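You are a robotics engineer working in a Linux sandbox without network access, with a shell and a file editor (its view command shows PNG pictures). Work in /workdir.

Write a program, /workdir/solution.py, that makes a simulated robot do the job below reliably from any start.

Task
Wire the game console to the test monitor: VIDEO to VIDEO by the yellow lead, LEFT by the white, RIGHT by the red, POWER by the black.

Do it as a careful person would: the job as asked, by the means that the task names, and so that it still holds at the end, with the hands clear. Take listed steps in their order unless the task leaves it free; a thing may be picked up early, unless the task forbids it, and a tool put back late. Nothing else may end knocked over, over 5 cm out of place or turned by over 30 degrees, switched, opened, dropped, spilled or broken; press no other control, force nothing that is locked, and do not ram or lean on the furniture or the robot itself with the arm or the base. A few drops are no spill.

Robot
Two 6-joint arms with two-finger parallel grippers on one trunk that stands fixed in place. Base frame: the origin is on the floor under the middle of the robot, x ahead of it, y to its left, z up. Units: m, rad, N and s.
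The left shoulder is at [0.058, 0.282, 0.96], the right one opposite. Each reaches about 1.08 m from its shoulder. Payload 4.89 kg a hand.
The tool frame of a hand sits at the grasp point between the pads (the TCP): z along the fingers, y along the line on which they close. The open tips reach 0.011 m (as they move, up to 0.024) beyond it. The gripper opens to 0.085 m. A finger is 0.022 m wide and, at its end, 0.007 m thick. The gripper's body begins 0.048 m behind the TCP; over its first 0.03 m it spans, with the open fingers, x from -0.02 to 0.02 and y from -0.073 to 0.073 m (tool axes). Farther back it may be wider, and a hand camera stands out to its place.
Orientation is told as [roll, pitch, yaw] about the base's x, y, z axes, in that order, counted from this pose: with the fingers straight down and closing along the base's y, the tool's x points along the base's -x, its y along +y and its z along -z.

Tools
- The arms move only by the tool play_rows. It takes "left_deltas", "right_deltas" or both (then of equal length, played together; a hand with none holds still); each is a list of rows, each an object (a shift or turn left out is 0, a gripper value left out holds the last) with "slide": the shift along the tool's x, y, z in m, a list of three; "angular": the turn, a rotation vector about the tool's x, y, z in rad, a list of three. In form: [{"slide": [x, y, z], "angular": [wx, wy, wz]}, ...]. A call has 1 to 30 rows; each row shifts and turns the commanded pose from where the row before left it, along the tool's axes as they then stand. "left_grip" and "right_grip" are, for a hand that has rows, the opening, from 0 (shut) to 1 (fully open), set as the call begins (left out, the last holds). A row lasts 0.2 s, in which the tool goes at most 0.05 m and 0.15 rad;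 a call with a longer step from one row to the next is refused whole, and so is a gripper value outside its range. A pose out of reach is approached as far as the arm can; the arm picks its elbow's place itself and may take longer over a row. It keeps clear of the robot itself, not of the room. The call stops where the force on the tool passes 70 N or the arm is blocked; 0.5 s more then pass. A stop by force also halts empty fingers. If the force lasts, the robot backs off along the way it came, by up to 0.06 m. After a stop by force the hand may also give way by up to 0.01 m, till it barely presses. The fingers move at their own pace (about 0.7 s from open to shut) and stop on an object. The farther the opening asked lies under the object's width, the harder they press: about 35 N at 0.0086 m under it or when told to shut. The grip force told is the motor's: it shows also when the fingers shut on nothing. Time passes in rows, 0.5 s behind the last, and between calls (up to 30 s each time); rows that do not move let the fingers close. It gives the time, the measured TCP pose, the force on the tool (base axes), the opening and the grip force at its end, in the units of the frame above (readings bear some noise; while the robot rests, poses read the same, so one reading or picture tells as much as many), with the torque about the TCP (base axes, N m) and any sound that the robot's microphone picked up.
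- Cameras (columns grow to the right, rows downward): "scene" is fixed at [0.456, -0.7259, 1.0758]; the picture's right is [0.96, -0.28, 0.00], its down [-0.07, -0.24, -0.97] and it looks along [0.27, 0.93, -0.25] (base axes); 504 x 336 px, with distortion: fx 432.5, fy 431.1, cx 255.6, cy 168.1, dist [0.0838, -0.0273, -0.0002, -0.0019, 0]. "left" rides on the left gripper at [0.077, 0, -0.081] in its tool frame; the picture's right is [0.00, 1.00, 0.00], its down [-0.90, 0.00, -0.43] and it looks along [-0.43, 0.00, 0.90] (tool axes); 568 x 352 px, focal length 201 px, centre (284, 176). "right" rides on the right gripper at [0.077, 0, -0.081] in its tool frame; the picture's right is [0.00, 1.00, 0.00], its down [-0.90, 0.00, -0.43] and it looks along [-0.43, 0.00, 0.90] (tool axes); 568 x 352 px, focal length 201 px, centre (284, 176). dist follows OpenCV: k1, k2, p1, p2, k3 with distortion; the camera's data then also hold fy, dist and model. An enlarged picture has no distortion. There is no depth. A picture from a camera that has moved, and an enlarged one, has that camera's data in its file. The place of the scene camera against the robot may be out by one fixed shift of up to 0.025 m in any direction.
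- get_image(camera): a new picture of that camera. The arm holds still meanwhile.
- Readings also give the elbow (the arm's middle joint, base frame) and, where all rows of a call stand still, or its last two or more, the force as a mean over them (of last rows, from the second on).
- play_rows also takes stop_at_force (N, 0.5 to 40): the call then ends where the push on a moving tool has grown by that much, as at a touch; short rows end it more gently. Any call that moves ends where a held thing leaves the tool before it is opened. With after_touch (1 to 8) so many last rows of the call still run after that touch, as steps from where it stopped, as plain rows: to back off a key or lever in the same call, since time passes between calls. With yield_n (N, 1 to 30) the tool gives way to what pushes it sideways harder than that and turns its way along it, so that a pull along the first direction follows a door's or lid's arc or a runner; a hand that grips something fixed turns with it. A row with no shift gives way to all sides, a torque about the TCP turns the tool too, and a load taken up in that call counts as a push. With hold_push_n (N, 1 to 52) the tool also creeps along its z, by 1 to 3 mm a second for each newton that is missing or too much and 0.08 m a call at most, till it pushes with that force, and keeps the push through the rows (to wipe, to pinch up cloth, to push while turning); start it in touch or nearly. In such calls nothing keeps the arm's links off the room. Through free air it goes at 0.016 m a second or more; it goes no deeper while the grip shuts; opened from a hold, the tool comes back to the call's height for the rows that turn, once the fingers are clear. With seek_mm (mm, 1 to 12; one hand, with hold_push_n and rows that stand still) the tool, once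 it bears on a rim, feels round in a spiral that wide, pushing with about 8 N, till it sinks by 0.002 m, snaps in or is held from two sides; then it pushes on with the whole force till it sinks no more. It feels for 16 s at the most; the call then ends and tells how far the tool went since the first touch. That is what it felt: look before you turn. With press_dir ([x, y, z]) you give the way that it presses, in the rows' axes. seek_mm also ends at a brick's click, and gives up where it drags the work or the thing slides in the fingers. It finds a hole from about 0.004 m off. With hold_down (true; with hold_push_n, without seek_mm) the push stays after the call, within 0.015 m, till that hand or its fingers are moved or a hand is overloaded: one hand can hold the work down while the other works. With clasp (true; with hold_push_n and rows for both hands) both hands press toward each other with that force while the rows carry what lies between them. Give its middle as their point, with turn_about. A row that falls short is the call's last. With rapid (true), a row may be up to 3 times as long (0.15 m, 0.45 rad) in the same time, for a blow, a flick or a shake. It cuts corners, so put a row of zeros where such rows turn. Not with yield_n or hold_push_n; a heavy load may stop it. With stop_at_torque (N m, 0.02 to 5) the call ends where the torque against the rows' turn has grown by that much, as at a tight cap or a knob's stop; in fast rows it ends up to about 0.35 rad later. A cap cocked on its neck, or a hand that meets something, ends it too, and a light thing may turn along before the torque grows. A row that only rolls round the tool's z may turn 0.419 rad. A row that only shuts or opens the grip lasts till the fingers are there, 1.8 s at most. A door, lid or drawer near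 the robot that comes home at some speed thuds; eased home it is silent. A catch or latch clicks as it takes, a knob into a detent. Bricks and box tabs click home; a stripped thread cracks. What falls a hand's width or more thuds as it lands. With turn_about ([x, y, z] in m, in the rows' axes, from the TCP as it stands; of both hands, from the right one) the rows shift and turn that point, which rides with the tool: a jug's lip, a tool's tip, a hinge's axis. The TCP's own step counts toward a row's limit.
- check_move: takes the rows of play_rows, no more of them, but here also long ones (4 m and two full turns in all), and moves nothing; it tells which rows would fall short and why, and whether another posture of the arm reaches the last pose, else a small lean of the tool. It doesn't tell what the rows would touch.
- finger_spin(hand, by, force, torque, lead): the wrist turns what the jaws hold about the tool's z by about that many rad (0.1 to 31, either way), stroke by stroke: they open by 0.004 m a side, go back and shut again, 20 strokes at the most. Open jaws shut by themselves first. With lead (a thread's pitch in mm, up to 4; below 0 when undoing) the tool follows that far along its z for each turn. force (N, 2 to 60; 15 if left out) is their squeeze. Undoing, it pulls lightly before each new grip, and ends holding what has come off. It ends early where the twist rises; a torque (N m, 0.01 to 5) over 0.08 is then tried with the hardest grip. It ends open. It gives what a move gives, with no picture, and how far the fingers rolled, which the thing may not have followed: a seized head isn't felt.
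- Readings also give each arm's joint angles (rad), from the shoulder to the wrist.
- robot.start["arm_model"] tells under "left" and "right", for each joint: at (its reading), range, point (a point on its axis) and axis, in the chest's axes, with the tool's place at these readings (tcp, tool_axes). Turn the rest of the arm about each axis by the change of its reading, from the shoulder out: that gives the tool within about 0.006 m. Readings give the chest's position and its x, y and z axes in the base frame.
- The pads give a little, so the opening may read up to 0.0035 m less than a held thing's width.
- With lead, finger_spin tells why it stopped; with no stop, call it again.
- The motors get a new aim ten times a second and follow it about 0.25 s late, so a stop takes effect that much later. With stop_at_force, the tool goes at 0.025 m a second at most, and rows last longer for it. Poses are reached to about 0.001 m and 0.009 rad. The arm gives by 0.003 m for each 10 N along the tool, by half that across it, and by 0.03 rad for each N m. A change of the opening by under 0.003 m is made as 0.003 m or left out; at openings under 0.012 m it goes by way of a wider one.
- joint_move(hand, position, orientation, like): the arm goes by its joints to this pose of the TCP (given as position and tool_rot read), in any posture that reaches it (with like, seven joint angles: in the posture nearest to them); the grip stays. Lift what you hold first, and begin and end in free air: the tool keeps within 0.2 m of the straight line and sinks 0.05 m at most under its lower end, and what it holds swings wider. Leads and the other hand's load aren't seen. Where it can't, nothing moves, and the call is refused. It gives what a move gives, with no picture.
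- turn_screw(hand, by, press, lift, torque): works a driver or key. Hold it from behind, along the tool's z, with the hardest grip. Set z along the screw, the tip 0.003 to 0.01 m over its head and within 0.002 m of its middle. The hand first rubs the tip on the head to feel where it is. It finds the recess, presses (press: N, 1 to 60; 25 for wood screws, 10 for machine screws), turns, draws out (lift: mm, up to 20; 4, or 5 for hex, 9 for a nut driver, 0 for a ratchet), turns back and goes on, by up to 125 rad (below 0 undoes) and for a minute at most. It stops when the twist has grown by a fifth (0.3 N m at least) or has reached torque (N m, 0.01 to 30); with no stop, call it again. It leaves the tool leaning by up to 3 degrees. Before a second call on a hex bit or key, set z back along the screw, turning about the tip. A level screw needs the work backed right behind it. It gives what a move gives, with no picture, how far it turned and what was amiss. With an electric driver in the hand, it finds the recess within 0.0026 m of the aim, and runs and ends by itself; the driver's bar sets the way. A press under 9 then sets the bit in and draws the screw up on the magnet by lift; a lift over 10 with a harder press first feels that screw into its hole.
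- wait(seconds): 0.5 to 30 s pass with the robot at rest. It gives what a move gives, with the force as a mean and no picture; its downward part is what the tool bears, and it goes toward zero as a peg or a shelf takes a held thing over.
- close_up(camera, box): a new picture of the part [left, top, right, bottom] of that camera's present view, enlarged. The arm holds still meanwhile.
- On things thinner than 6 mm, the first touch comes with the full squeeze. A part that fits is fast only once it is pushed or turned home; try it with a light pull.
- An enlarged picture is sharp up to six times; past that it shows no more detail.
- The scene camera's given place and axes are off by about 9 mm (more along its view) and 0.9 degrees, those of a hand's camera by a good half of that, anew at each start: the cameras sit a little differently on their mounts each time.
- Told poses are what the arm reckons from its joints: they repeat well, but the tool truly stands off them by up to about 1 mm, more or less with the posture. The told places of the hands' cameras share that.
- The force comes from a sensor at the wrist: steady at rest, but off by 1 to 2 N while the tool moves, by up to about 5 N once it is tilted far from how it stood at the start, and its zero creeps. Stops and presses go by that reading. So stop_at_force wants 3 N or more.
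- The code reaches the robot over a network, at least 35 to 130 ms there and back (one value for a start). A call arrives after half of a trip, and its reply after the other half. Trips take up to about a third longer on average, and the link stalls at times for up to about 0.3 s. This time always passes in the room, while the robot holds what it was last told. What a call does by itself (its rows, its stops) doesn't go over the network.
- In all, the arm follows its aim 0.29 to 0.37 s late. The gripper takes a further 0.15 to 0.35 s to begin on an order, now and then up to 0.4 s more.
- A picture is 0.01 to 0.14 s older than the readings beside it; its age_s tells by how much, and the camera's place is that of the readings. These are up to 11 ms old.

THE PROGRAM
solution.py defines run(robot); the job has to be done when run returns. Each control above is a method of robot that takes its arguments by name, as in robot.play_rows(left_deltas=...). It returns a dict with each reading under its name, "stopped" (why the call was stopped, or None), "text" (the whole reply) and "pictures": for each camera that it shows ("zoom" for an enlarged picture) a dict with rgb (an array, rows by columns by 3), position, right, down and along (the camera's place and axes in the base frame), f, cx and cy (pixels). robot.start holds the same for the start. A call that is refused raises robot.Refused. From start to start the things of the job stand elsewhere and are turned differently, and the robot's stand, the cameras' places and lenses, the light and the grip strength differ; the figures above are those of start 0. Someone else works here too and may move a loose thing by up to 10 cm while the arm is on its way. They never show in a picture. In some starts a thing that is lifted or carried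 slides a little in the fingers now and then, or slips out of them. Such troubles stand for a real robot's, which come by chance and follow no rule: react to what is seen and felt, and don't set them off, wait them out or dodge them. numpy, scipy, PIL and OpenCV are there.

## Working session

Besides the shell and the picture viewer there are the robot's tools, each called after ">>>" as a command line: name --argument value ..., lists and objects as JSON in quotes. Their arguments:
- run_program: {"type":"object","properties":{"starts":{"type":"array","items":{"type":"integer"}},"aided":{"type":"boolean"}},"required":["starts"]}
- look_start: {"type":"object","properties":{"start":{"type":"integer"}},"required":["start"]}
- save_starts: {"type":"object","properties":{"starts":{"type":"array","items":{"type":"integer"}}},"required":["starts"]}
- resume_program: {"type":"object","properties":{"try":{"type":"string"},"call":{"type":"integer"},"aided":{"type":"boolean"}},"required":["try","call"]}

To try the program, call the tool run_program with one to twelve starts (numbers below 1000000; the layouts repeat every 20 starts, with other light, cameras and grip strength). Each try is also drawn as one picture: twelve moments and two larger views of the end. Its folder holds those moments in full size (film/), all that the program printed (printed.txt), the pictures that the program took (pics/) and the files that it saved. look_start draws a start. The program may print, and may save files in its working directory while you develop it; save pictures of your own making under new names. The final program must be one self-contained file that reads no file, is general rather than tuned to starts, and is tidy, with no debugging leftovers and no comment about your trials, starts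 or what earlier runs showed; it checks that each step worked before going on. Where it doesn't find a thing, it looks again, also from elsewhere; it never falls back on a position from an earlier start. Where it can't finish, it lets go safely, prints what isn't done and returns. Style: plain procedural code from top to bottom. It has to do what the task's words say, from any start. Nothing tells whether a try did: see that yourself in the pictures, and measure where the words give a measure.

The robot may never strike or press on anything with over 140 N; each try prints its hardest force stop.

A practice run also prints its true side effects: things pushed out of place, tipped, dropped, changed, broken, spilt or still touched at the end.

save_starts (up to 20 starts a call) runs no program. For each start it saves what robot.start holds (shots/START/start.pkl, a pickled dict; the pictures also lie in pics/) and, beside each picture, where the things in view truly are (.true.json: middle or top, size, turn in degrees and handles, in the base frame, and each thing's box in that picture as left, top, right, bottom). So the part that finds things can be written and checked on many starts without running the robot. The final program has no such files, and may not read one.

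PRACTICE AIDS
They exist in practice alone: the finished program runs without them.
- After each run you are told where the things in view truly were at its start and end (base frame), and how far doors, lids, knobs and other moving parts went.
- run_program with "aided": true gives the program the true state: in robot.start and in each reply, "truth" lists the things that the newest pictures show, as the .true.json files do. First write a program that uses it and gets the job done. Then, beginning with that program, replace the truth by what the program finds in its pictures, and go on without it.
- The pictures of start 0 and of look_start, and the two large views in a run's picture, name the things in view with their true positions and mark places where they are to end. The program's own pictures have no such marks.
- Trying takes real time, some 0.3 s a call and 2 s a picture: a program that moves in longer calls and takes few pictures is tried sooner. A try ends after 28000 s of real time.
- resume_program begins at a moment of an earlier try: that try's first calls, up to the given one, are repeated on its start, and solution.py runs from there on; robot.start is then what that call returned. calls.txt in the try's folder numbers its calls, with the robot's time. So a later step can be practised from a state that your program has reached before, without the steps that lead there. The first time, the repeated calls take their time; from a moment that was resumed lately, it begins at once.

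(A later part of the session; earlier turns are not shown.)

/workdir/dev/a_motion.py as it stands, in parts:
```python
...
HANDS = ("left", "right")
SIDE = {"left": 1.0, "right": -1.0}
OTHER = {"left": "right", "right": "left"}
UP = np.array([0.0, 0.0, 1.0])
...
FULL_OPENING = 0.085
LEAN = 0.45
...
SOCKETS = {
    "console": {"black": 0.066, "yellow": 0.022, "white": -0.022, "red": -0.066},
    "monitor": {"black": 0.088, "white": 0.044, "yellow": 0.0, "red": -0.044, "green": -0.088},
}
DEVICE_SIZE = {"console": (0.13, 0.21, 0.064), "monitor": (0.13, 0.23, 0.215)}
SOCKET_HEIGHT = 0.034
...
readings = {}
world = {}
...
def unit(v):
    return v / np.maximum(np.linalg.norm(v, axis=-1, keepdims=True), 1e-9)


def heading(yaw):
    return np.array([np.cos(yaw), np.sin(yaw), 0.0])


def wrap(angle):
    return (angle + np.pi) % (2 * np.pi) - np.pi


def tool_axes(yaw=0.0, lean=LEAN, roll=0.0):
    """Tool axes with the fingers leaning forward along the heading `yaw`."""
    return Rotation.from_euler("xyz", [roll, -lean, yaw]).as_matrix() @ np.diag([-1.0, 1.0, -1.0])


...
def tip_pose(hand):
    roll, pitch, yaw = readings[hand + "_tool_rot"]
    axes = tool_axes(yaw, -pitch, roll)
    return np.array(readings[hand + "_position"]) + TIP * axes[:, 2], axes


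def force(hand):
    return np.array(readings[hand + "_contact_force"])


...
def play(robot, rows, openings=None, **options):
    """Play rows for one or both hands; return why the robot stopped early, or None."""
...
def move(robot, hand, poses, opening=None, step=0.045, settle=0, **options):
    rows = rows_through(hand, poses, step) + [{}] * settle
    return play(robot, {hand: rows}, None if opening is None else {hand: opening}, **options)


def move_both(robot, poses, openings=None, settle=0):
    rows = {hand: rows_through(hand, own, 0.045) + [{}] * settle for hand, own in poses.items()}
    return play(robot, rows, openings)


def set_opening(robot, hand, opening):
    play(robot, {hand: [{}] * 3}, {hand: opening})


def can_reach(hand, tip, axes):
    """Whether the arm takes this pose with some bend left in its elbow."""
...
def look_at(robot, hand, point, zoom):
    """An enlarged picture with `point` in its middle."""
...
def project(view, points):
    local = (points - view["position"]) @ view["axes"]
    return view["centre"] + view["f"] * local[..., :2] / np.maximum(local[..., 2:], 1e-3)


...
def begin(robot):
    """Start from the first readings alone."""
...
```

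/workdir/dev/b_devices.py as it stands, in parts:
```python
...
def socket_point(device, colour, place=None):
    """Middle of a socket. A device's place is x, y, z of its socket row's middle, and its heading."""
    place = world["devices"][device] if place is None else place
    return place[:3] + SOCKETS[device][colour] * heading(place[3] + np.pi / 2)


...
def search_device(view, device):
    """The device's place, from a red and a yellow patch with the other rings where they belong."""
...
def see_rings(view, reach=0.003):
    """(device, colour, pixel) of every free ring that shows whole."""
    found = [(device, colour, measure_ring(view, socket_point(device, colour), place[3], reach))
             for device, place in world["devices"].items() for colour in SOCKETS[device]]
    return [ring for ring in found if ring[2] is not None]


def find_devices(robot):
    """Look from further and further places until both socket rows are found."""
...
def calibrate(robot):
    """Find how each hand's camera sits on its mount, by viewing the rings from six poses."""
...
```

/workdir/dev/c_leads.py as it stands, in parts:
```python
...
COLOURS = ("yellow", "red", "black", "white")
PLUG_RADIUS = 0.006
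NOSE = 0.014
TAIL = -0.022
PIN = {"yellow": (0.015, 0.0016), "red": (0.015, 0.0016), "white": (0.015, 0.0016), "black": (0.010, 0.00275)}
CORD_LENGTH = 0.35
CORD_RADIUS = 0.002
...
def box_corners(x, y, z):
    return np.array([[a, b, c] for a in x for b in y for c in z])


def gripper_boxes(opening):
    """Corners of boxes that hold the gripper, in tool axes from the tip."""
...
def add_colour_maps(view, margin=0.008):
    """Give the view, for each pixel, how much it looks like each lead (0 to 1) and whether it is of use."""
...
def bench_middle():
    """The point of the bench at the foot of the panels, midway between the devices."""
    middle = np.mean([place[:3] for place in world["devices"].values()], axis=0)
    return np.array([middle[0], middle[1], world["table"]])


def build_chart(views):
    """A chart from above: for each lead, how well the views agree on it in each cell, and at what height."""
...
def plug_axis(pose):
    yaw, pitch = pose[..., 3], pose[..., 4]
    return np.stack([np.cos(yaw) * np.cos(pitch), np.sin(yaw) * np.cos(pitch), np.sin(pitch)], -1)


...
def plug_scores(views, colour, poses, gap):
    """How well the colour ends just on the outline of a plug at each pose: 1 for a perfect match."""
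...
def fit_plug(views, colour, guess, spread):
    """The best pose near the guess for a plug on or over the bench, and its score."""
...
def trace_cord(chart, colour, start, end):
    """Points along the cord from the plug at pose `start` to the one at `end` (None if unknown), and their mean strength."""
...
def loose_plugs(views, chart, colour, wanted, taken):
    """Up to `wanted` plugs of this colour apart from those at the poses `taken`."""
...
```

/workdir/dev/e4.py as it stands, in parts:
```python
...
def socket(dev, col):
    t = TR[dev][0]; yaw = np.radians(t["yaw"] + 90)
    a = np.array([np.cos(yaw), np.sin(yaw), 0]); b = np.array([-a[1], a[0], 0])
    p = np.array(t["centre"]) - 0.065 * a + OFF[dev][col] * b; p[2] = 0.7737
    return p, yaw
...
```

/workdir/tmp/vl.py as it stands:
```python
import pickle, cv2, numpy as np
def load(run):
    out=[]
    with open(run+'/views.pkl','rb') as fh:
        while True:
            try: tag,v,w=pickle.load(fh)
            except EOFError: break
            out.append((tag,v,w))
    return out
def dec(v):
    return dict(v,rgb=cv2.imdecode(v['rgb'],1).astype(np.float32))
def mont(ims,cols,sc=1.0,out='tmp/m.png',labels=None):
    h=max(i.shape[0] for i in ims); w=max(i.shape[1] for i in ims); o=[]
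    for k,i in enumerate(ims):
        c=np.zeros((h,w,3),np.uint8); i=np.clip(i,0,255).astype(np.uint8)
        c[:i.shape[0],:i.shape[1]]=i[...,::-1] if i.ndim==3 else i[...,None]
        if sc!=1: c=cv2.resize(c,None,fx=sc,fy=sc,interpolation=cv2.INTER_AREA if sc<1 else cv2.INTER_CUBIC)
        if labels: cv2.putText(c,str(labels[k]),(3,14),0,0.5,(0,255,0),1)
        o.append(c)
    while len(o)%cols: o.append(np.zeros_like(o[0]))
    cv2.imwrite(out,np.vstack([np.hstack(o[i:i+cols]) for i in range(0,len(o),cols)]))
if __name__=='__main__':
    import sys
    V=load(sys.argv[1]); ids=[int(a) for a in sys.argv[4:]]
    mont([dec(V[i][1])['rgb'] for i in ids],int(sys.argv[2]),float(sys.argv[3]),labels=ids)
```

View /workdir/tmp/m.png

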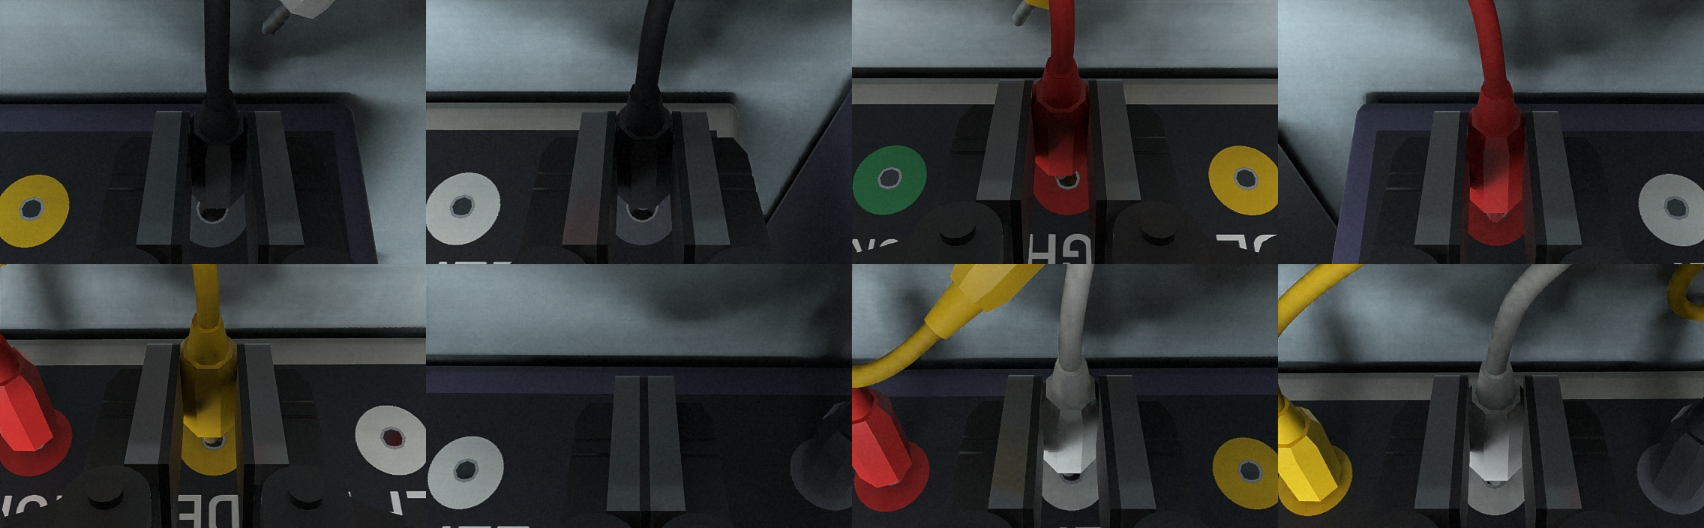

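```bash
cd /workdir && sed -i 's/^CORD_LENGTH = 0.35/CORD_LENGTH = 0.37/' dev/c_leads.py && cat > dev/d_plan.py <<'E'
# ---------------------------------------------------------------- the survey

def seated_pose(colour, device):
    yaw = world["devices"][device][3]
    return np.append(socket_point(device, colour) - NOSE * heading(yaw), [yaw, 0.0])


def plug_tail(pose):
    return pose[:3] + TAIL * plug_axis(pose)


def follow_devices(views):
    """Bring the devices' places up to date from the free rings in these views; return those rings."""
    sightings = [(view, ring) for view in views for ring in see_rings(view)
                 if (ring[1], ring[0]) not in world["home"]]
    for device, place in world["devices"].items():
        def misfit(change):
            moved = place + np.insert(change, 2, 0.0)
            errors = [(project(view, socket_point(d, c, moved)) - pixel) * 300 / view["f"]
                      for view, (d, c, pixel) in sightings if d == device]
            return np.concatenate([change / [0.02, 0.02, 0.05]] + errors)

        change = least_squares(misfit, np.zeros(3), loss="soft_l1", x_scale=0.01).x
        world["devices"][device] = place + np.insert(change, 2, 0.0)
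    return [(colour, device) for _, (device, colour, _) in sightings]


def survey_views(robot, variant):
    """Pictures of the bench from four places; `variant` picks other places."""
    middle, views = bench_middle(), []
    aside = (0.0, 0.04, -0.04)[variant % 3]
    for back, out, height, zoom in ((0.22, 0.15, 0.2, 1.5), (0.14, 0.27, 0.21, 1.6)):
        move_both(robot, {h: [(middle + [-back, SIDE[h] * out + aside, height], tool_axes(0, 0))] for h in HANDS},
                  {h: FULL_OPENING for h in HANDS}, settle=1)
        views += [look_at(robot, hand, middle + [-0.2, y, 0.0], zoom) for hand in HANDS for y in (-0.22, 0.22)]
    return [add_colour_maps(view) for view in views]


def survey(robot, variant):
    """Each lead's plugs, by the device that they belong to, and its cord from the monitor's end on."""
    views = survey_views(robot, variant)
    follow_devices(views)
    free = [(colour, device) for view in views for device, colour, _ in see_rings(view)]
    world["home"] = {socket for socket in world["home"] if free.count(socket) < 2}
    chart = build_chart(views)
    leads = {}
    for colour in COLOURS:
        ends = {device: seated_pose(colour, device) for device in SOCKETS if (colour, device) in world["home"]}
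        plugs = sorted(loose_plugs(views, chart, colour, 2 - len(ends), list(ends.values())), key=lambda p: p[1])
        ends.update(zip([device for device in ("monitor", "console") if device not in ends], plugs))
        if len(ends) == 2:
            leads[colour] = dict(ends, cord=trace_cord(chart, colour, ends["monitor"], ends["console"])[0])
    return leads, views


# ---------------------------------------------------------------- room for the fingers

FAR_END = {"monitor": "console", "console": "monitor"}
PLUG_OPENINGS = (0.022, 0.0175)
CORD_OPENING = 0.014


def cord_from(lead, device):
    return lead["cord"] if device == "monitor" else lead["cord"][::-1]


def plug_beads(pose):
    """The plug as a row of balls: x, y, z, radius."""
    along = np.arange(-0.02, 0.029, 0.004)
    radii = np.interp(along, [-0.022, -0.012, 0.012, 0.016], [0.003, PLUG_RADIUS, PLUG_RADIUS, 0.002])
    return np.column_stack([pose[:3] + along[:, None] * plug_axis(pose), radii])


def cord_beads(cord):
    return np.column_stack([cord, np.full(len(cord), CORD_RADIUS)])


def obstacles(leads, colour, device, skip):
    """All leads as balls, but for one plug and the first `skip` points of its cord."""
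    beads = [plug_beads(leads[colour][FAR_END[device]]), cord_beads(cord_from(leads[colour], device)[skip:])]
    for lead in (lead for other, lead in leads.items() if other != colour):
        beads += [plug_beads(lead["monitor"]), plug_beads(lead["console"]), cord_beads(lead["cord"])]
    return np.vstack(beads)


def finger_room(tip, axes, opening, beads):
    """The least gap between these balls and the way of the fingers along their own axis to `tip`."""
    x, y, z = ((beads[:, :3] - tip) @ axes).T
    gaps = np.column_stack([np.abs(x) - 0.011, np.abs(y) - opening / 2 - 0.0075 + 0.13 * np.minimum(z, 0), z - 0.004])
    return (np.linalg.norm(np.maximum(gaps, 0), axis=1) + np.minimum(gaps.max(1), 0) - beads[:, 3]).min()


def gripper_points():
    boxes = gripper_boxes(PLUG_OPENINGS[0]) + [box_corners((-0.05, 0.05), (-0.055, 0.055), (-0.2, -0.3))]
    share = np.linspace(0, 1, 5)[:, None, None, None]
    return np.unique(np.vstack([(share * b[:, None] + (1 - share) * b).reshape(-1, 3) for b in boxes]).round(4), axis=0)


GRIPPER_POINTS = gripper_points()


def clear_of_devices(tip, axes):
    """Whether the gripper at this pose touches neither a device nor a plug that sits in one."""
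    points = tip + GRIPPER_POINTS @ axes.T
    for device, place in world["devices"].items():
        depth, width, height = DEVICE_SIZE[device]
        x, y, z = Rotation.from_euler("z", -place[3]).apply(points - place[:3]).T
        inside = (x > -0.004) & (x < depth) & (np.abs(y) < width / 2 + 0.004) & (z < height - SOCKET_HEIGHT + 0.004)
        for colour in (c for c, d in world["home"] if d == device):
            inside |= (x > -0.036) & (x < 0) & (np.abs(y - SOCKETS[device][colour]) < 0.009) & (z < 0.009)
        if inside.any():
            return False
    return True


def hand_for(poses):
    """The nearer of the hands that reach all these poses, or None."""
    nearer = "left" if np.mean([tip[1] for tip, _ in poses]) > world["chest"][1] else "right"
    return next((h for h in (nearer, OTHER[nearer]) if all(can_reach(h, *pose) for pose in poses)), None)


def plug_grasp(pose, along=0.0, lean=LEAN):
    """Tip and tool axes that take the plug by its body, `along` ahead of its middle."""
    tip = pose[:3] + along * plug_axis(pose) - 0.0007 * UP
    lean = np.clip(lean + pose[4], 0.0, 0.65)
    tip[2] = max(tip[2], world["table"] + 0.0006 + 0.011 * np.sin(lean))
    return tip, tool_axes(pose[3], lean)


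def best_plug_grasp(pose, beads):
    """(room, along, opening) of the grasp of the plug's body that keeps clearest of these balls."""
    options = [(finger_room(*plug_grasp(pose, along), opening, beads), along, opening)
               for opening in PLUG_OPENINGS for along in (0.0, -0.003, 0.002, -0.006)]
    return max(options, key=lambda option: min(option[0], 0.003))


def fenced_in(leads, colour, device, point):
    """Whether the point lies inside the bow of a wired lead that doesn't also span the plug's socket."""
    goal = socket_point(device, colour)[1]
    for other, lead in leads.items():
        wired = all((other, d) in world["home"] for d in SOCKETS)
        if wired and not lead["monitor"][1] < goal < lead["console"][1]:
            bow = np.vstack([socket_point("monitor", other), lead["cord"], socket_point("console", other)])
            if cv2.pointPolygonTest(bow[:, :2].astype(np.float32), (float(point[0]), float(point[1])), False) > 0:
                return True
    return False


def likely_cord(near, far):
    """About where a cord comes to lie between a seated plug and one at the pose `far`."""
    t = np.linspace(0, 1, 60)[:, None]
    for handle in np.arange(0.03, 0.26, 0.01):
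        a, d = plug_tail(near), plug_tail(far)
        b, c = a - handle * heading(near[3]), d - handle * heading(far[3])
        curve = (1 - t) ** 3 * a + 3 * t * (1 - t) ** 2 * b + 3 * t ** 2 * (1 - t) * c + t ** 3 * d
        if np.linalg.norm(np.diff(curve, axis=0), axis=1).sum() > CORD_LENGTH:
            break
    curve[:, 2] = world["table"] + 0.015
    return curve


# ---------------------------------------------------------------- choosing the next step

def loose_ends(leads):
    return [(colour, device) for colour in leads for device in SOCKETS if (colour, device) not in world["home"]]


def keeps_ends_uncrossed(leads, colour, device):
    """A plug that passed the other plug of its lead would wind a loop into the cord."""
    lead_by = socket_point(device, colour)[1] - leads[colour][FAR_END[device]][1]
    return lead_by > 0.03 if device == "console" else lead_by < -0.03


def plugs_covered(leads, colour, device):
    """How many other loose plugs the cord would cover with this plug in its socket."""
    beads = cord_beads(likely_cord(seated_pose(colour, device), leads[colour][FAR_END[device]]))
    rooms = [best_plug_grasp(leads[c][d], beads)[0] for c, d in loose_ends(leads) if c != colour]
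    return sum(np.clip(1 - room / 0.015, 0, 1) for room in rooms)


def is_free(leads, colour, device):
    """Whether the plug can be taken by its body as it lies."""
    pose = leads[colour][device]
    room, along, _ = best_plug_grasp(pose, obstacles(leads, colour, device, 8))
    grasp = plug_grasp(pose, along)
    return (room > 0 and abs(pose[4]) < 0.5 and abs(wrap(pose[3])) < 1.9 and clear_of_devices(*grasp)
            and hand_for([grasp]) is not None and not fenced_in(leads, colour, device, pose[:3]))


def next_end(leads):
    """The loose plug to see to next: of the leads in the middle first, then of the outer ones."""
    def cost(end):
        colour, device = end
        return (10 * (colour in ("white", "yellow")) + 20 * (not keeps_ends_uncrossed(leads, *end))
                + 1.5 * (not is_free(leads, *end)) + plugs_covered(leads, *end)
                + 0.3 * (colour == "yellow") + 0.7 * world["misses"].get(end, 0))

    return min(loose_ends(leads), key=cost, default=None)


def resting_place(leads, colour, device, wanted):
    """The pose nearest to `wanted` where the plug can lie flat, clear of the other leads, and be taken again."""
    beads = obstacles(leads, colour, device, len(leads[colour]["cord"]))
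    middle, far = bench_middle(), plug_tail(leads[colour][FAR_END[device]])
    places = []
    for x in middle[0] - np.arange(0.08, 0.231, 0.015):
        for y in wanted[1] + np.arange(-0.09, 0.091, 0.015):
            pose = np.array([x, y, world["table"] + PLUG_RADIUS, wanted[3], 0.0])
            under = np.linalg.norm(plug_beads(pose)[:, None, :2] - beads[:, :2], axis=2).min() - 0.008
            room = min(under, finger_room(*plug_grasp(pose), PLUG_OPENINGS[0], beads))
            places.append((np.linalg.norm(pose[:2] - wanted[:2]) - 8 * min(room, 0.015)
                           + 5 * max(np.linalg.norm(plug_tail(pose) - far) - 0.27, 0)
                           + fenced_in(leads, colour, device, pose[:3]), pose))
    return min(places, key=lambda place: place[0])[1]


def cord_grasps(leads, colour, device):
    """Places on the plug's cord that the fingers can take from above: (tip, axes, obstacles)."""
    cord = cord_from(leads[colour], device)
    for k in range(3, len(cord) // 2):
        forward = cord[k - 2] - cord[k + 2]
        yaw = np.arctan2(forward[1], forward[0])
        yaw = yaw if abs(yaw) < 1.7 else wrap(yaw + np.pi)
        tip = np.append(cord[k, :2], max(world["table"] + 0.0005, cord[k, 2] - 0.008))
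        axes, beads = tool_axes(yaw, 0.0), obstacles(leads, colour, device, k + 8)
        if finger_room(tip, axes, CORD_OPENING, beads) > 0.003 and clear_of_devices(tip, axes):
            yield k, tip, axes, beads


def plan_pull(leads, colour, device):
    """Where to take the cord and where to pull it, so that its plug comes to lie free: (hand, tip, axes, shift, turn)."""
    pose, middle = leads[colour][device], bench_middle()
    far = plug_tail(leads[colour][FAR_END[device]])
    around = obstacles(leads, colour, device, len(leads[colour]["cord"]))
    turn = -np.clip(wrap(pose[3]) - np.clip(wrap(pose[3]), -0.6, 0.6), -1.2, 1.2)
    plans = []
    for k, tip, axes, beads in list(cord_grasps(leads, colour, device))[:12:3]:
        for distance in np.arange(0.03, 0.131, 0.02):
            for yaw in np.arange(-np.pi, np.pi, np.pi / 8):
                shift = distance * heading(yaw)
                moved = np.append(tip + shift + Rotation.from_euler("z", turn).apply(pose[:3] - tip), [pose[3] + turn, 0.0])
                moved[2] = world["table"] + PLUG_RADIUS
                if not 0.06 < middle[0] - moved[0] < 0.23 or middle[0] - tip[0] - shift[0] < 0.075:
                    continue
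                room = finger_room(*plug_grasp(moved), PLUG_OPENINGS[0], around)
                way = min(finger_room(tip + share * shift, axes, 0.004, around) for share in (0.2, 0.4, 0.6, 0.8, 1.0))
                slant = 1 + np.cos(yaw - pose[3])
                plans.append((distance - 10 * min(room, 0.014) - 10 * min(way, 0.002) + (0.03 + 0.005 * k) * slant + 0.002 * k
                              + 3 * max(np.linalg.norm(plug_tail(moved) - far) - 0.27, 0)
                              + 0.3 * fenced_in(leads, colour, device, moved[:3]), tip, axes, shift))
    for _, tip, axes, shift in sorted(plans, key=lambda plan: plan[0])[:40]:
        end = (tip + shift, Rotation.from_euler("z", turn).as_matrix() @ axes)
        hand = hand_for([(tip, axes), end]) if clear_of_devices(*end) else None
        if hand:
            return hand, (tip, axes), end
    return None


E
cat > dev/e_job.py <<'E'
# ---------------------------------------------------------------- handling

def backed_off(pose, distance):
    tip, axes = pose
    return tip - distance * axes[:, 2], axes


def raised(pose, height):
    """The pose with its tip at this height over the bench."""
    return np.append(pose[0][:2], world["table"] + height), pose[1]


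def slide(robot, hand, shift, step, **options):
    """Shift the commanded pose along a line; unlike move, this keeps a push that is already there."""
    count = max(1, int(np.ceil(np.linalg.norm(shift) / step)))
    return play(robot, {hand: [{"slide": (tip_pose(hand)[1].T @ shift / count).tolist()}] * count}, **options)


def reach_in(robot, hand, pose, opening, furthest_y):
    """Take one hand to a pose over the bench while the other makes room for work as far over as `furthest_y`."""
    other, middle = OTHER[hand], bench_middle()
    y = SIDE[other] * max(SIDE[other] * tip_pose(other)[0][1], SIDE[other] * furthest_y + 0.4)
    aside = np.array([middle[0] - 0.2, y, middle[2] + 0.22])
    move_both(robot, {hand: [pose], other: [(aside, tool_axes(0, 0))]}, {hand: opening}, settle=1)


def let_go(robot, hand, opening=PLUG_OPENINGS[0]):
    set_opening(robot, hand, opening)
    clear = backed_off(tip_pose(hand), 0.06)
    above = raised(clear, 0.13)
    above[0][0] = min(above[0][0], bench_middle()[0] - 0.1)
    move(robot, hand, [clear, above], step=0.03)


def seat_console(robot):
    """Ease the light console back against the rail behind it, so that it stands firm under a plug's push."""
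    place = world["devices"]["console"]
    inward, axes = heading(place[3]), tool_axes(place[3])
    front = (place[:3] - 0.018 * inward, axes)
    hand = hand_for([front, (place[:3] + 0.02 * inward, axes)]) or "left"
    reach_in(robot, hand, backed_off(front, 0.06), 0.076, place[1])
    move(robot, hand, [front], step=0.03)
    slide(robot, hand, 0.045 * inward, 0.003, stop_at_force=12)
    move(robot, hand, [(tip_pose(hand)[0] - 0.015 * inward, axes), (place[:3] + [-0.08, 0.0, 0.04], axes)], settle=1)
    view = look_at(robot, hand, place[:3], 2.0)
    found = search_device(view, "console")
    if found is not None:
        world["devices"]["console"] = np.array([found[0], found[1], place[2], found[3]])
    follow_devices([view])
    world["seat"] = world["devices"]["console"].copy()


def take_plug(robot, hand, leads, views, colour, device, goal_y):
    """Look closely at the plug and grip it. Return its (along, upward, pitch) from the tip in carrying axes, or None."""
    pose, beads = leads[colour][device], obstacles(leads, colour, device, 8)
    _, along, opening = best_plug_grasp(pose, beads)
    furthest = min(pose[1], goal_y) if hand == "left" else max(pose[1], goal_y)
    reach_in(robot, hand, backed_off(plug_grasp(pose, along), 0.06), opening, furthest)
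    close = add_colour_maps(look_at(robot, hand, pose[:3], 3.5), 0.002)
    pose, _ = fit_plug([close] * 3 + views, colour, pose, [0.001, 0.001, 0.001, 0.05, 0.05])
    seen = plug_scores([close], colour, pose[None], 0.0012)[0]
    print("   close look", pose, round(seen, 2))
    if seen < 0.3:
        return None
    if pose[2] < world["table"] + PLUG_RADIUS + 0.0025 and abs(pose[4]) < 0.12:
        pose[2], pose[4] = world["table"] + PLUG_RADIUS, 0.0
    grasp = plug_grasp(pose, along)
    move(robot, hand, [backed_off(grasp, 0.018)], step=0.025)
    move(robot, hand, [grasp], step=0.005, stop_at_force=6)
    if np.linalg.norm(tip_pose(hand)[0] - grasp[0]) < 0.003:
        set_opening(robot, hand, 0.0)
        if abs(readings[hand + "_opening"] - 0.0119) < 0.0009:
            tip, axes = tip_pose(hand)
            centre, axis = axes.T @ (pose[:3] - tip), axes.T @ plug_axis(pose)
            return centre * [1, 0, 1], unit(axis * [1, 0, 1])
    let_go(robot, hand, opening)
    return None


def holding(hand):
    return readings[hand + "_opening"] > 0.009


def carrying_pose(held, pose):
    """The tool pose that puts the held plug at this level pose."""
    centre, axis = held
    axes = tool_axes(pose[3], np.clip(np.arctan2(axis[2], -axis[0]), 0.2, 0.8))
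    return pose[:3] - axes @ centre, axes


def lift(hand, height):
    """Poses that draw the held plug back and up, out from under what may lie on its pin."""
    clear = backed_off(tip_pose(hand), 0.025)
    above = raised(clear, max(height, clear[0][2] - world["table"]))
    above[0][0] = min(above[0][0], bench_middle()[0] - 0.085)
    return [clear, above]


def lay_down(robot, hand, held, pose):
    """Carry the held plug to a pose on the bench and leave it there."""
    down = carrying_pose(held, pose)
    down[0][2] = max(down[0][2], world["table"] + 0.0065)
    move(robot, hand, lift(hand, 0.055) + [raised(down, 0.05), raised(down, 0.018)], step=0.025)
    move(robot, hand, [down], step=0.005, stop_at_force=5)
    let_go(robot, hand)


def pull_free(robot, leads, colour, device):
    """Draw a plug that can't be taken as it lies to a free place, by its cord."""
    plan = plan_pull(leads, colour, device)
    print("   pull", None if plan is None else (plan[0], plan[1][0], plan[2][0]))
    if plan is None:
        return False
    hand, grasp, end = plan
    ys = (grasp[0][1], end[0][1])
    reach_in(robot, hand, backed_off(grasp, 0.06), CORD_OPENING, min(ys) if hand == "left" else max(ys))
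    look_at(robot, hand, grasp[0], 3.0)
    move(robot, hand, [backed_off(grasp, 0.012)], step=0.025)
    move(robot, hand, [grasp], step=0.003, stop_at_force=5)
    set_opening(robot, hand, 0.0)
    if 0.001 < readings[hand + "_opening"] < 0.0055:
        move(robot, hand, [backed_off(grasp, 0.004), backed_off(end, 0.004), raised(end, 0.003)], step=0.015)
    let_go(robot, hand, CORD_OPENING)
    return True


def push_home(robot, hand, colour, home, inward):
    """From just before the socket, feel for the hole and push until the plug snaps in."""
    world["sounds"] = ""
    slide(robot, hand, ((home - tip_pose(hand)[0]) @ inward + 0.004) * inward, 0.0015, stop_at_force=8)
    short = (home - tip_pose(hand)[0]) @ inward
    print("   touch short", round(short, 4), force(hand), world["sounds"])
    for _ in range(5 if short < PIN[colour][0] - 0.002 else 0):
        if "snap" in world["sounds"] or -force(hand) @ inward > 22:
            break
        slide(robot, hand, 0.0025 * inward, 0.0025)
        print("   push short", round((home - tip_pose(hand)[0]) @ inward, 4), force(hand), world["sounds"])
    return "snap" in world["sounds"]


def plug_in(robot, hand, held, leads, colour, device):
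    """Carry the held plug to its socket and push it home. Let go of it only if that worked."""
    seat = seated_pose(colour, device)
    tip, axes = carrying_pose(held, seat)
    inward, trailing = heading(seat[3]), heading(seat[3] + (np.pi / 2 if device == "monitor" else -np.pi / 2))
    lookout = raised((tip - 0.055 * inward + 0.032 * trailing, axes), 0.085)
    if move(robot, hand, lift(hand, 0.06) + [lookout], step=0.025, settle=1) or not holding(hand):
        return False
    before = socket_point(device, colour)
    print("   rings", follow_devices([look_at(robot, hand, socket_point(device, colour), 3.0)]), socket_point(device, colour) - before)
    look_at(robot, hand, tip_pose(hand)[0], 5.0)
    seat = seated_pose(colour, device)
    home, axes = carrying_pose(held, seat)
    inward, across = heading(seat[3]), heading(seat[3] + np.pi / 2)
    move(robot, hand, [(home - 0.075 * inward + 0.02 * UP, tool_axes(seat[3], 0.1))], step=0.025, settle=1)
    look_at(robot, hand, tip_pose(hand)[0], 5.0)
    for aside, above in ((0, 0), (0, 1), (0, -1), (1, 0), (-1, 0), (0, 2), (0, -2), (0, 3), (0, -3)):
        aim = home + 0.0012 * (aside * across + above * UP)
        front = (aim - (PIN[colour][0] + 0.004) * inward, axes)
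        move(robot, hand, [(front[0] - 0.004 * inward, axes)], step=0.02)
        move(robot, hand, [front], settle=1)
        print("   front error", tip_pose(hand)[0] - front[0])
        look_at(robot, hand, tip_pose(hand)[0], 5.0)
        if not holding(hand):
            return False
        if push_home(robot, hand, colour, aim, inward):
            slide(robot, hand, min(force(hand) @ inward + 2.0, 0.0) / 3000 * inward, 0.005)
            let_go(robot, hand)
            return True
        slide(robot, hand, front[0] - tip_pose(hand)[0] + min(force(hand) @ inward, 0.0) / 3000 * inward, 0.005)
    return False


def see_to(robot, leads, views, colour, device):
    """One step toward getting this plug into its socket. Return whether the step worked."""
    pose, far = leads[colour][device], leads[colour][FAR_END[device]]
    misses = world["misses"].get((colour, device), 0)
    if (not is_free(leads, colour, device) or misses % 3 == 2) and pull_free(robot, leads, colour, device):
        return misses % 3 != 2
    seat, middle = seated_pose(colour, device), bench_middle()
    hand = hand_for([plug_grasp(pose), plug_grasp(seat)])
    drags = (colour, FAR_END[device]) not in world["home"] and np.linalg.norm(plug_tail(seat) - plug_tail(far)) > 0.31
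    onward = 1.0 if device == "console" else -1.0
    halfway = np.array([middle[0] - 0.21, socket_point(FAR_END[device], colour)[1] + 0.11 * onward, 0.0, 0.5 * onward])
    rest = resting_place(leads, colour, device, halfway)
    relay = hand is None or drags and onward * (rest[1] - pose[1]) > 0.04
    if relay:
        hand = hand_for([plug_grasp(pose), plug_grasp(rest)])
    print("  ", "relay" if relay else "direct", hand, pose, rest)
    held = hand and take_plug(robot, hand, leads, views, colour, device, (rest if relay else seat)[1])
    if not held:
        return False
    if not relay and plug_in(robot, hand, held, leads, colour, device):
        world["home"].add((colour, device))
        return True
    if holding(hand):
        lay_down(robot, hand, held, rest if relay else resting_place(leads, colour, device, seat - [0.17, 0, 0, 0, 0]))
    else:
        let_go(robot, hand)
    return relay


def run(robot):
    begin(robot)
    world.update(home=set(), misses={})
    if not (find_devices(robot) and calibrate(robot)):
        print("Not done: the sockets of the console and the monitor weren't found; no lead is wired.")
        return
    seat_console(robot)
    variant = 0
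    for _ in range(20):
        leads, views = survey(robot, variant)
        end = next_end(leads)
        print("survey", len(world["home"]), [(c, d[0], is_free(leads, c, d)) for c, d in loose_ends(leads)], "->", end)
        world["leads"] = leads
        if len(world["home"]) == 8:
            break
        if end is None or not see_to(robot, leads, views, *end):
            world["misses"][end] = world["misses"].get(end, 0) + 1
            variant += 1
    for colour in COLOURS:
        for device in SOCKETS:
            if (colour, device) not in world["home"]:
                print(f"Not done: the {colour} lead isn't plugged into the {device}.")
E
cat > mk.sh <<'E'
#!/bin/sh
cd /workdir && cat dev/a_motion.py dev/b_devices.py dev/c_leads.py dev/d_plan.py dev/e_job.py dev/z_dev.py > solution.py && python3 -c "import solution"
E
chmod +x mk.sh && ./mk.sh && cat > tmp/t2.py <<'E'
import sys,time,json; sys.path.insert(0,'tmp')
from vl import *
exec(''.join(open(f'dev/{n}.py').read() for n in ('a_motion','b_devices','c_leads','d_plan','e_job')))
np.set_printoptions(precision=4,suppress=True,linewidth=200)
for s in (3,6,7,11,13,16,17,18):
    V=load(f'runs/007_start{s}'); world.clear(); world.update(V[-1][2]); world.update(home=set(),misses={})
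    survey_views=lambda r,v:[add_colour_maps(dec(v)) for _,v,_ in V[-10:-2]]
    t0=time.time(); leads,views=survey(None,0); t1=time.time()
    print(s,[(c,d[0],is_free(leads,c,d),round(best_plug_grasp(leads[c][d],obstacles(leads,c,d,8))[0],3),hand_for([plug_grasp(leads[c][d]),plug_grasp(seated_pose(c,d))]),round(plugs_covered(leads,c,d),1)) for c,d in loose_ends(leads)])
    t2=time.time(); e=next_end(leads); t3=time.time(); p=plan_pull(leads,*e); t4=time.time(); r=resting_place(leads,*e,leads[e[0]][e[1]]); t5=time.time()
    print(e,p and (p[0],p[1][0],p[2][0]),np.round([t1-t0,t3-t2,t4-t3,t5-t4],1))
E
python3 tmp/t2.py
```

```text
3 [('yellow', 'c', True, np.float64(0.04), 'right', np.float64(2.2)), ('yellow', 'm', True, np.float64(0.041), 'right', np.float64(1.0)), ('red', 'c', True, np.float64(0.041), 'left', np.float64(1.1)), ('red', 'm', True, np.float64(0.041), 'right', np.float64(0.0)), ('black', 'c', True, np.float64(0.041), 'left', np.float64(1.0)), ('black', 'm', True, np.float64(0.041), 'left', np.float64(0.1)), ('white', 'c', True, np.float64(0.041), 'left', np.float64(1.0)), ('white', 'm', True, np.float64(0.041), 'left', np.float64(2.0))]
('red', 'monitor') ('right', array([ 0.7176, -0.0887,  0.7413]), array([ 0.6876, -0.0887,  0.7413])) [10.6  0.1  0.2  0.1]
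6 [('yellow', 'c', True, np.float64(0.023), 'left', np.float64(2.4)), ('yellow', 'm', True, np.float64(0.042), 'right', np.float64(1.0)), ('red', 'c', True, np.float64(0.022), 'left', np.float64(1.0)), ('red', 'm', True, np.float64(0.021), 'right', np.float64(1.0)), ('black', 'c', True, np.float64(0.041), 'left', np.float64(1.7)), ('black', 'm', True, np.float64(0.022), 'left', np.float64(1.0)), ('white', 'c', True, np.float64(0.041), 'left', np.float64(0.0)), ('white', 'm', True, np.float64(0.041), 'left', np.float64(2.7))]
('red', 'console') ('left', array([0.588 , 0.0266, 0.7414]), array([0.5603, 0.0151, 0.7414])) [12.5  0.1  0.3  0.1]
7 [('yellow', 'c', True, np.float64(0.013), 'left', np.float64(3.2)), ('yellow', 'm', True, np.float64(0.041), 'right', np.float64(0.0)), ('red', 'c', True, np.float64(0.027), 'left', np.float64(1.0)), ('red', 'm', True, np.float64(0.024), 'right', np.float64(1.0)), ('black', 'c', True, np.float64(0.041), 'left', np.float64(1.0)), ('black', 'm', True, np.float64(0.042), 'left', np.float64(1.0)), ('white', 'c', True, np.float64(0.04), 'left', np.float64(1.0)), ('white', 'm', True, np.float64(0.041), 'left', np.float64(1.9))]
('red', 'console') ('left', array([0.5685, 0.0472, 0.7414]), array([0.5473, 0.0684, 0.7414])) [11.5  0.1  0.2  0.1]
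11 [('yellow', 'c', True, np.float64(0.037), 'left', np.float64(2.4)), ('yellow', 'm', True, np.float64(0.041), 'right', np.float64(0.0)), ('red', 'c', True, np.float64(0.015), 'left', np.float64(1.0)), ('red', 'm', True, np.float64(0.023), 'right', np.float64(0.9)), ('black', 'c', True, np.float64(0.041), 'left', np.float64(0.0)), ('black', 'm', True, np.float64(0.018), 'left', np.float64(0.7)), ('white', 'c', True, np.float64(0.041), 'left', np.float64(1.0)), ('white', 'm', True, np.float64(0.042), 'left', np.float64(2.7))]
('black', 'console') ('left', array([0.7657, 0.1471, 0.742 ]), array([0.738 , 0.1586, 0.742 ])) [9.5 0.1 0.1 0.1]
13 [('yellow', 'c', True, np.float64(0.041), 'right', np.float64(2.8)), ('yellow', 'm', True, np.float64(0.041), 'right', np.float64(0.0)), ('red', 'c', True, np.float64(0.014), 'right', np.float64(1.8)), ('red', 'm', True, np.float64(0.041), 'right', np.float64(1.0)), ('black', 'c', True, np.float64(0.031), 'left', np.float64(0.2)), ('black', 'm', True, np.float64(0.003), 'right', np.float64(2.0)), ('white', 'c', True, np.float64(0.002), 'left', np.float64(0.6)), ('white', 'm', np.False_, np.float64(-0.009), 'right', np.float64(1.0))]
('black', 'console') ('left', array([0.6574, 0.0282, 0.7412]), array([0.6362, 0.0494, 0.7412])) [9.6 0.1 0.1 0.1]
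16 [('yellow', 'c', True, np.float64(0.04), 'right', np.float64(0.0)), ('yellow', 'm', True, np.float64(0.041), 'right', np.float64(0.0)), ('red', 'c', np.False_, np.float64(-0.006), 'left', np.float64(1.0)), ('red', 'm', True, np.float64(0.014), 'right', np.float64(1.0)), ('black', 'c', True, np.float64(0.007), 'left', np.float64(1.0)), ('black', 'm', True, np.float64(0.041), 'left', np.float64(1.0)), ('white', 'c', True, np.float64(0.041), 'left', np.float64(1.0)), ('white', 'm', True, np.float64(0.026), 'left', np.float64(0.9))]
('red', 'monitor') ('right', array([ 0.5868, -0.0564,  0.7412]), array([ 0.559 , -0.0449,  0.7412])) [9.2 0.1 0.2 0.1]
17 [('yellow', 'c', True, np.float64(0.041), 'left', np.float64(4.0)), ('yellow', 'm', True, np.float64(0.041), 'right', np.float64(0.5)), ('red', 'c', True, np.float64(0.015), 'left', np.float64(1.0)), ('red', 'm', np.False_, np.float64(-0.008), 'right', np.float64(1.0)), ('black', 'c', True, np.float64(0.041), 'left', np.float64(1.3)), ('black', 'm', True, np.float64(0.021), 'left', np.float64(1.0)), ('white', 'c', True, np.float64(0.009), 'left', np.float64(0.0)), ('white', 'm', np.False_, np.float64(-0.009), 'left', np.float64(1.0))]
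('red', 'console') ('left', array([0.5643, 0.0308, 0.7656]), array([0.5343, 0.0308, 0.7656])) [10.1  0.1  0.2  0.1]
18 [('yellow', 'c', True, np.float64(0.041), 'right', np.float64(5.4)), ('yellow', 'm', True, np.float64(0.041), 'right', np.float64(1.0)), ('red', 'c', True, np.float64(0.011), 'right', np.float64(2.0)), ('red', 'm', np.False_, np.float64(-0.007), 'right', np.float64(0.4)), ('black', 'c', True, np.float64(0.007), 'left', np.float64(0.0)), ('black', 'm', True, np.float64(0.007), 'right', np.float64(1.0)), ('white', 'c', True, np.float64(0.006), 'left', np.float64(1.2)), ('white', 'm', True, np.float64(0.007), 'right', np.float64(1.2))]
('black', 'console') ('left', array([0.6373, 0.0406, 0.742 ]), array([0.5873, 0.0406, 0.742 ])) [12.   0.1  0.2  0.1]
```

```bash
cd /workdir && cat > tmp/t3.py <<'E'
import sys,time,json,cProfile,pstats; sys.path.insert(0,'tmp')
from vl import *
exec(''.join(open(f'dev/{n}.py').read() for n in ('a_motion','b_devices','c_leads','d_plan','e_job')))
V=load(f'runs/007_start3'); world.clear(); world.update(V[-1][2]); world.update(home=set(),misses={})
survey_views=lambda r,v:[add_colour_maps(dec(v)) for _,v,_ in V[-10:-2]]
t=time.process_time()
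cProfile.run('survey(None,0)','tmp/prof'); print(time.process_time()-t); pstats.Stats('tmp/prof').sort_stats('cumtime').print_stats(25)
E
python3 tmp/t3.py | cut -c1-150 | head -45
```

```text
15.088707566
Fri Dec 25 11:39:33 2026    tmp/prof

         507566 function calls (507502 primitive calls) in 14.673 seconds

   Ordered by: cumulative time
   List reduced from 428 to 25 due to restriction <25>

   ncalls  tottime  percall  cumtime  percall filename:lineno(function)
        1    0.000    0.000   14.673   14.673 {built-in method builtins.exec}
        1    0.006    0.006   14.673   14.673 <string>:1(<module>)
        1    0.002    0.002   14.667   14.667 <string>:653(survey)
        4    0.000    0.000    6.010    1.502 <string>:602(loose_plugs)
        1    1.765    1.765    4.272    4.272 <string>:448(build_chart)
        4    0.028    0.007    3.961    0.990 <string>:474(plug_guesses)
      128    3.867    0.030    3.867    0.030 {filter2D}
    13010    2.472    0.000    2.472    0.000 {method 'reduce' of 'numpy.ufunc' objects}
       16    0.002    0.000    2.455    0.153 <string>:295(see_rings)
      144    0.067    0.000    2.451    0.017 <string>:236(measure_ring)
     1322    0.003    0.000    2.193    0.002 {method 'max' of 'numpy.ndarray' objects}
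       16    0.000    0.000    2.048    0.128 <string>:557(fit_plug)
       16    0.024    0.001    2.044    0.128 <string>:545(best_fit)
      160    0.005    0.000    1.989    0.012 <string>:559(score)
      160    0.031    0.000    1.984    0.012 <string>:531(plug_scores)
        1    0.001    0.001    1.495    1.495 /workdir/tmp/t3.py:5(<lambda>)
        8    0.126    0.016    1.435    0.179 <string>:419(add_colour_maps)
        1    0.000    0.000    1.163    1.163 <string>:626(follow_devices)
      382    0.938    0.002    0.938    0.002 {built-in method scipy.ndimage._nd_image.correlate1d}
     4757    0.033    0.000    0.848    0.000 <string>:191(sample)
```

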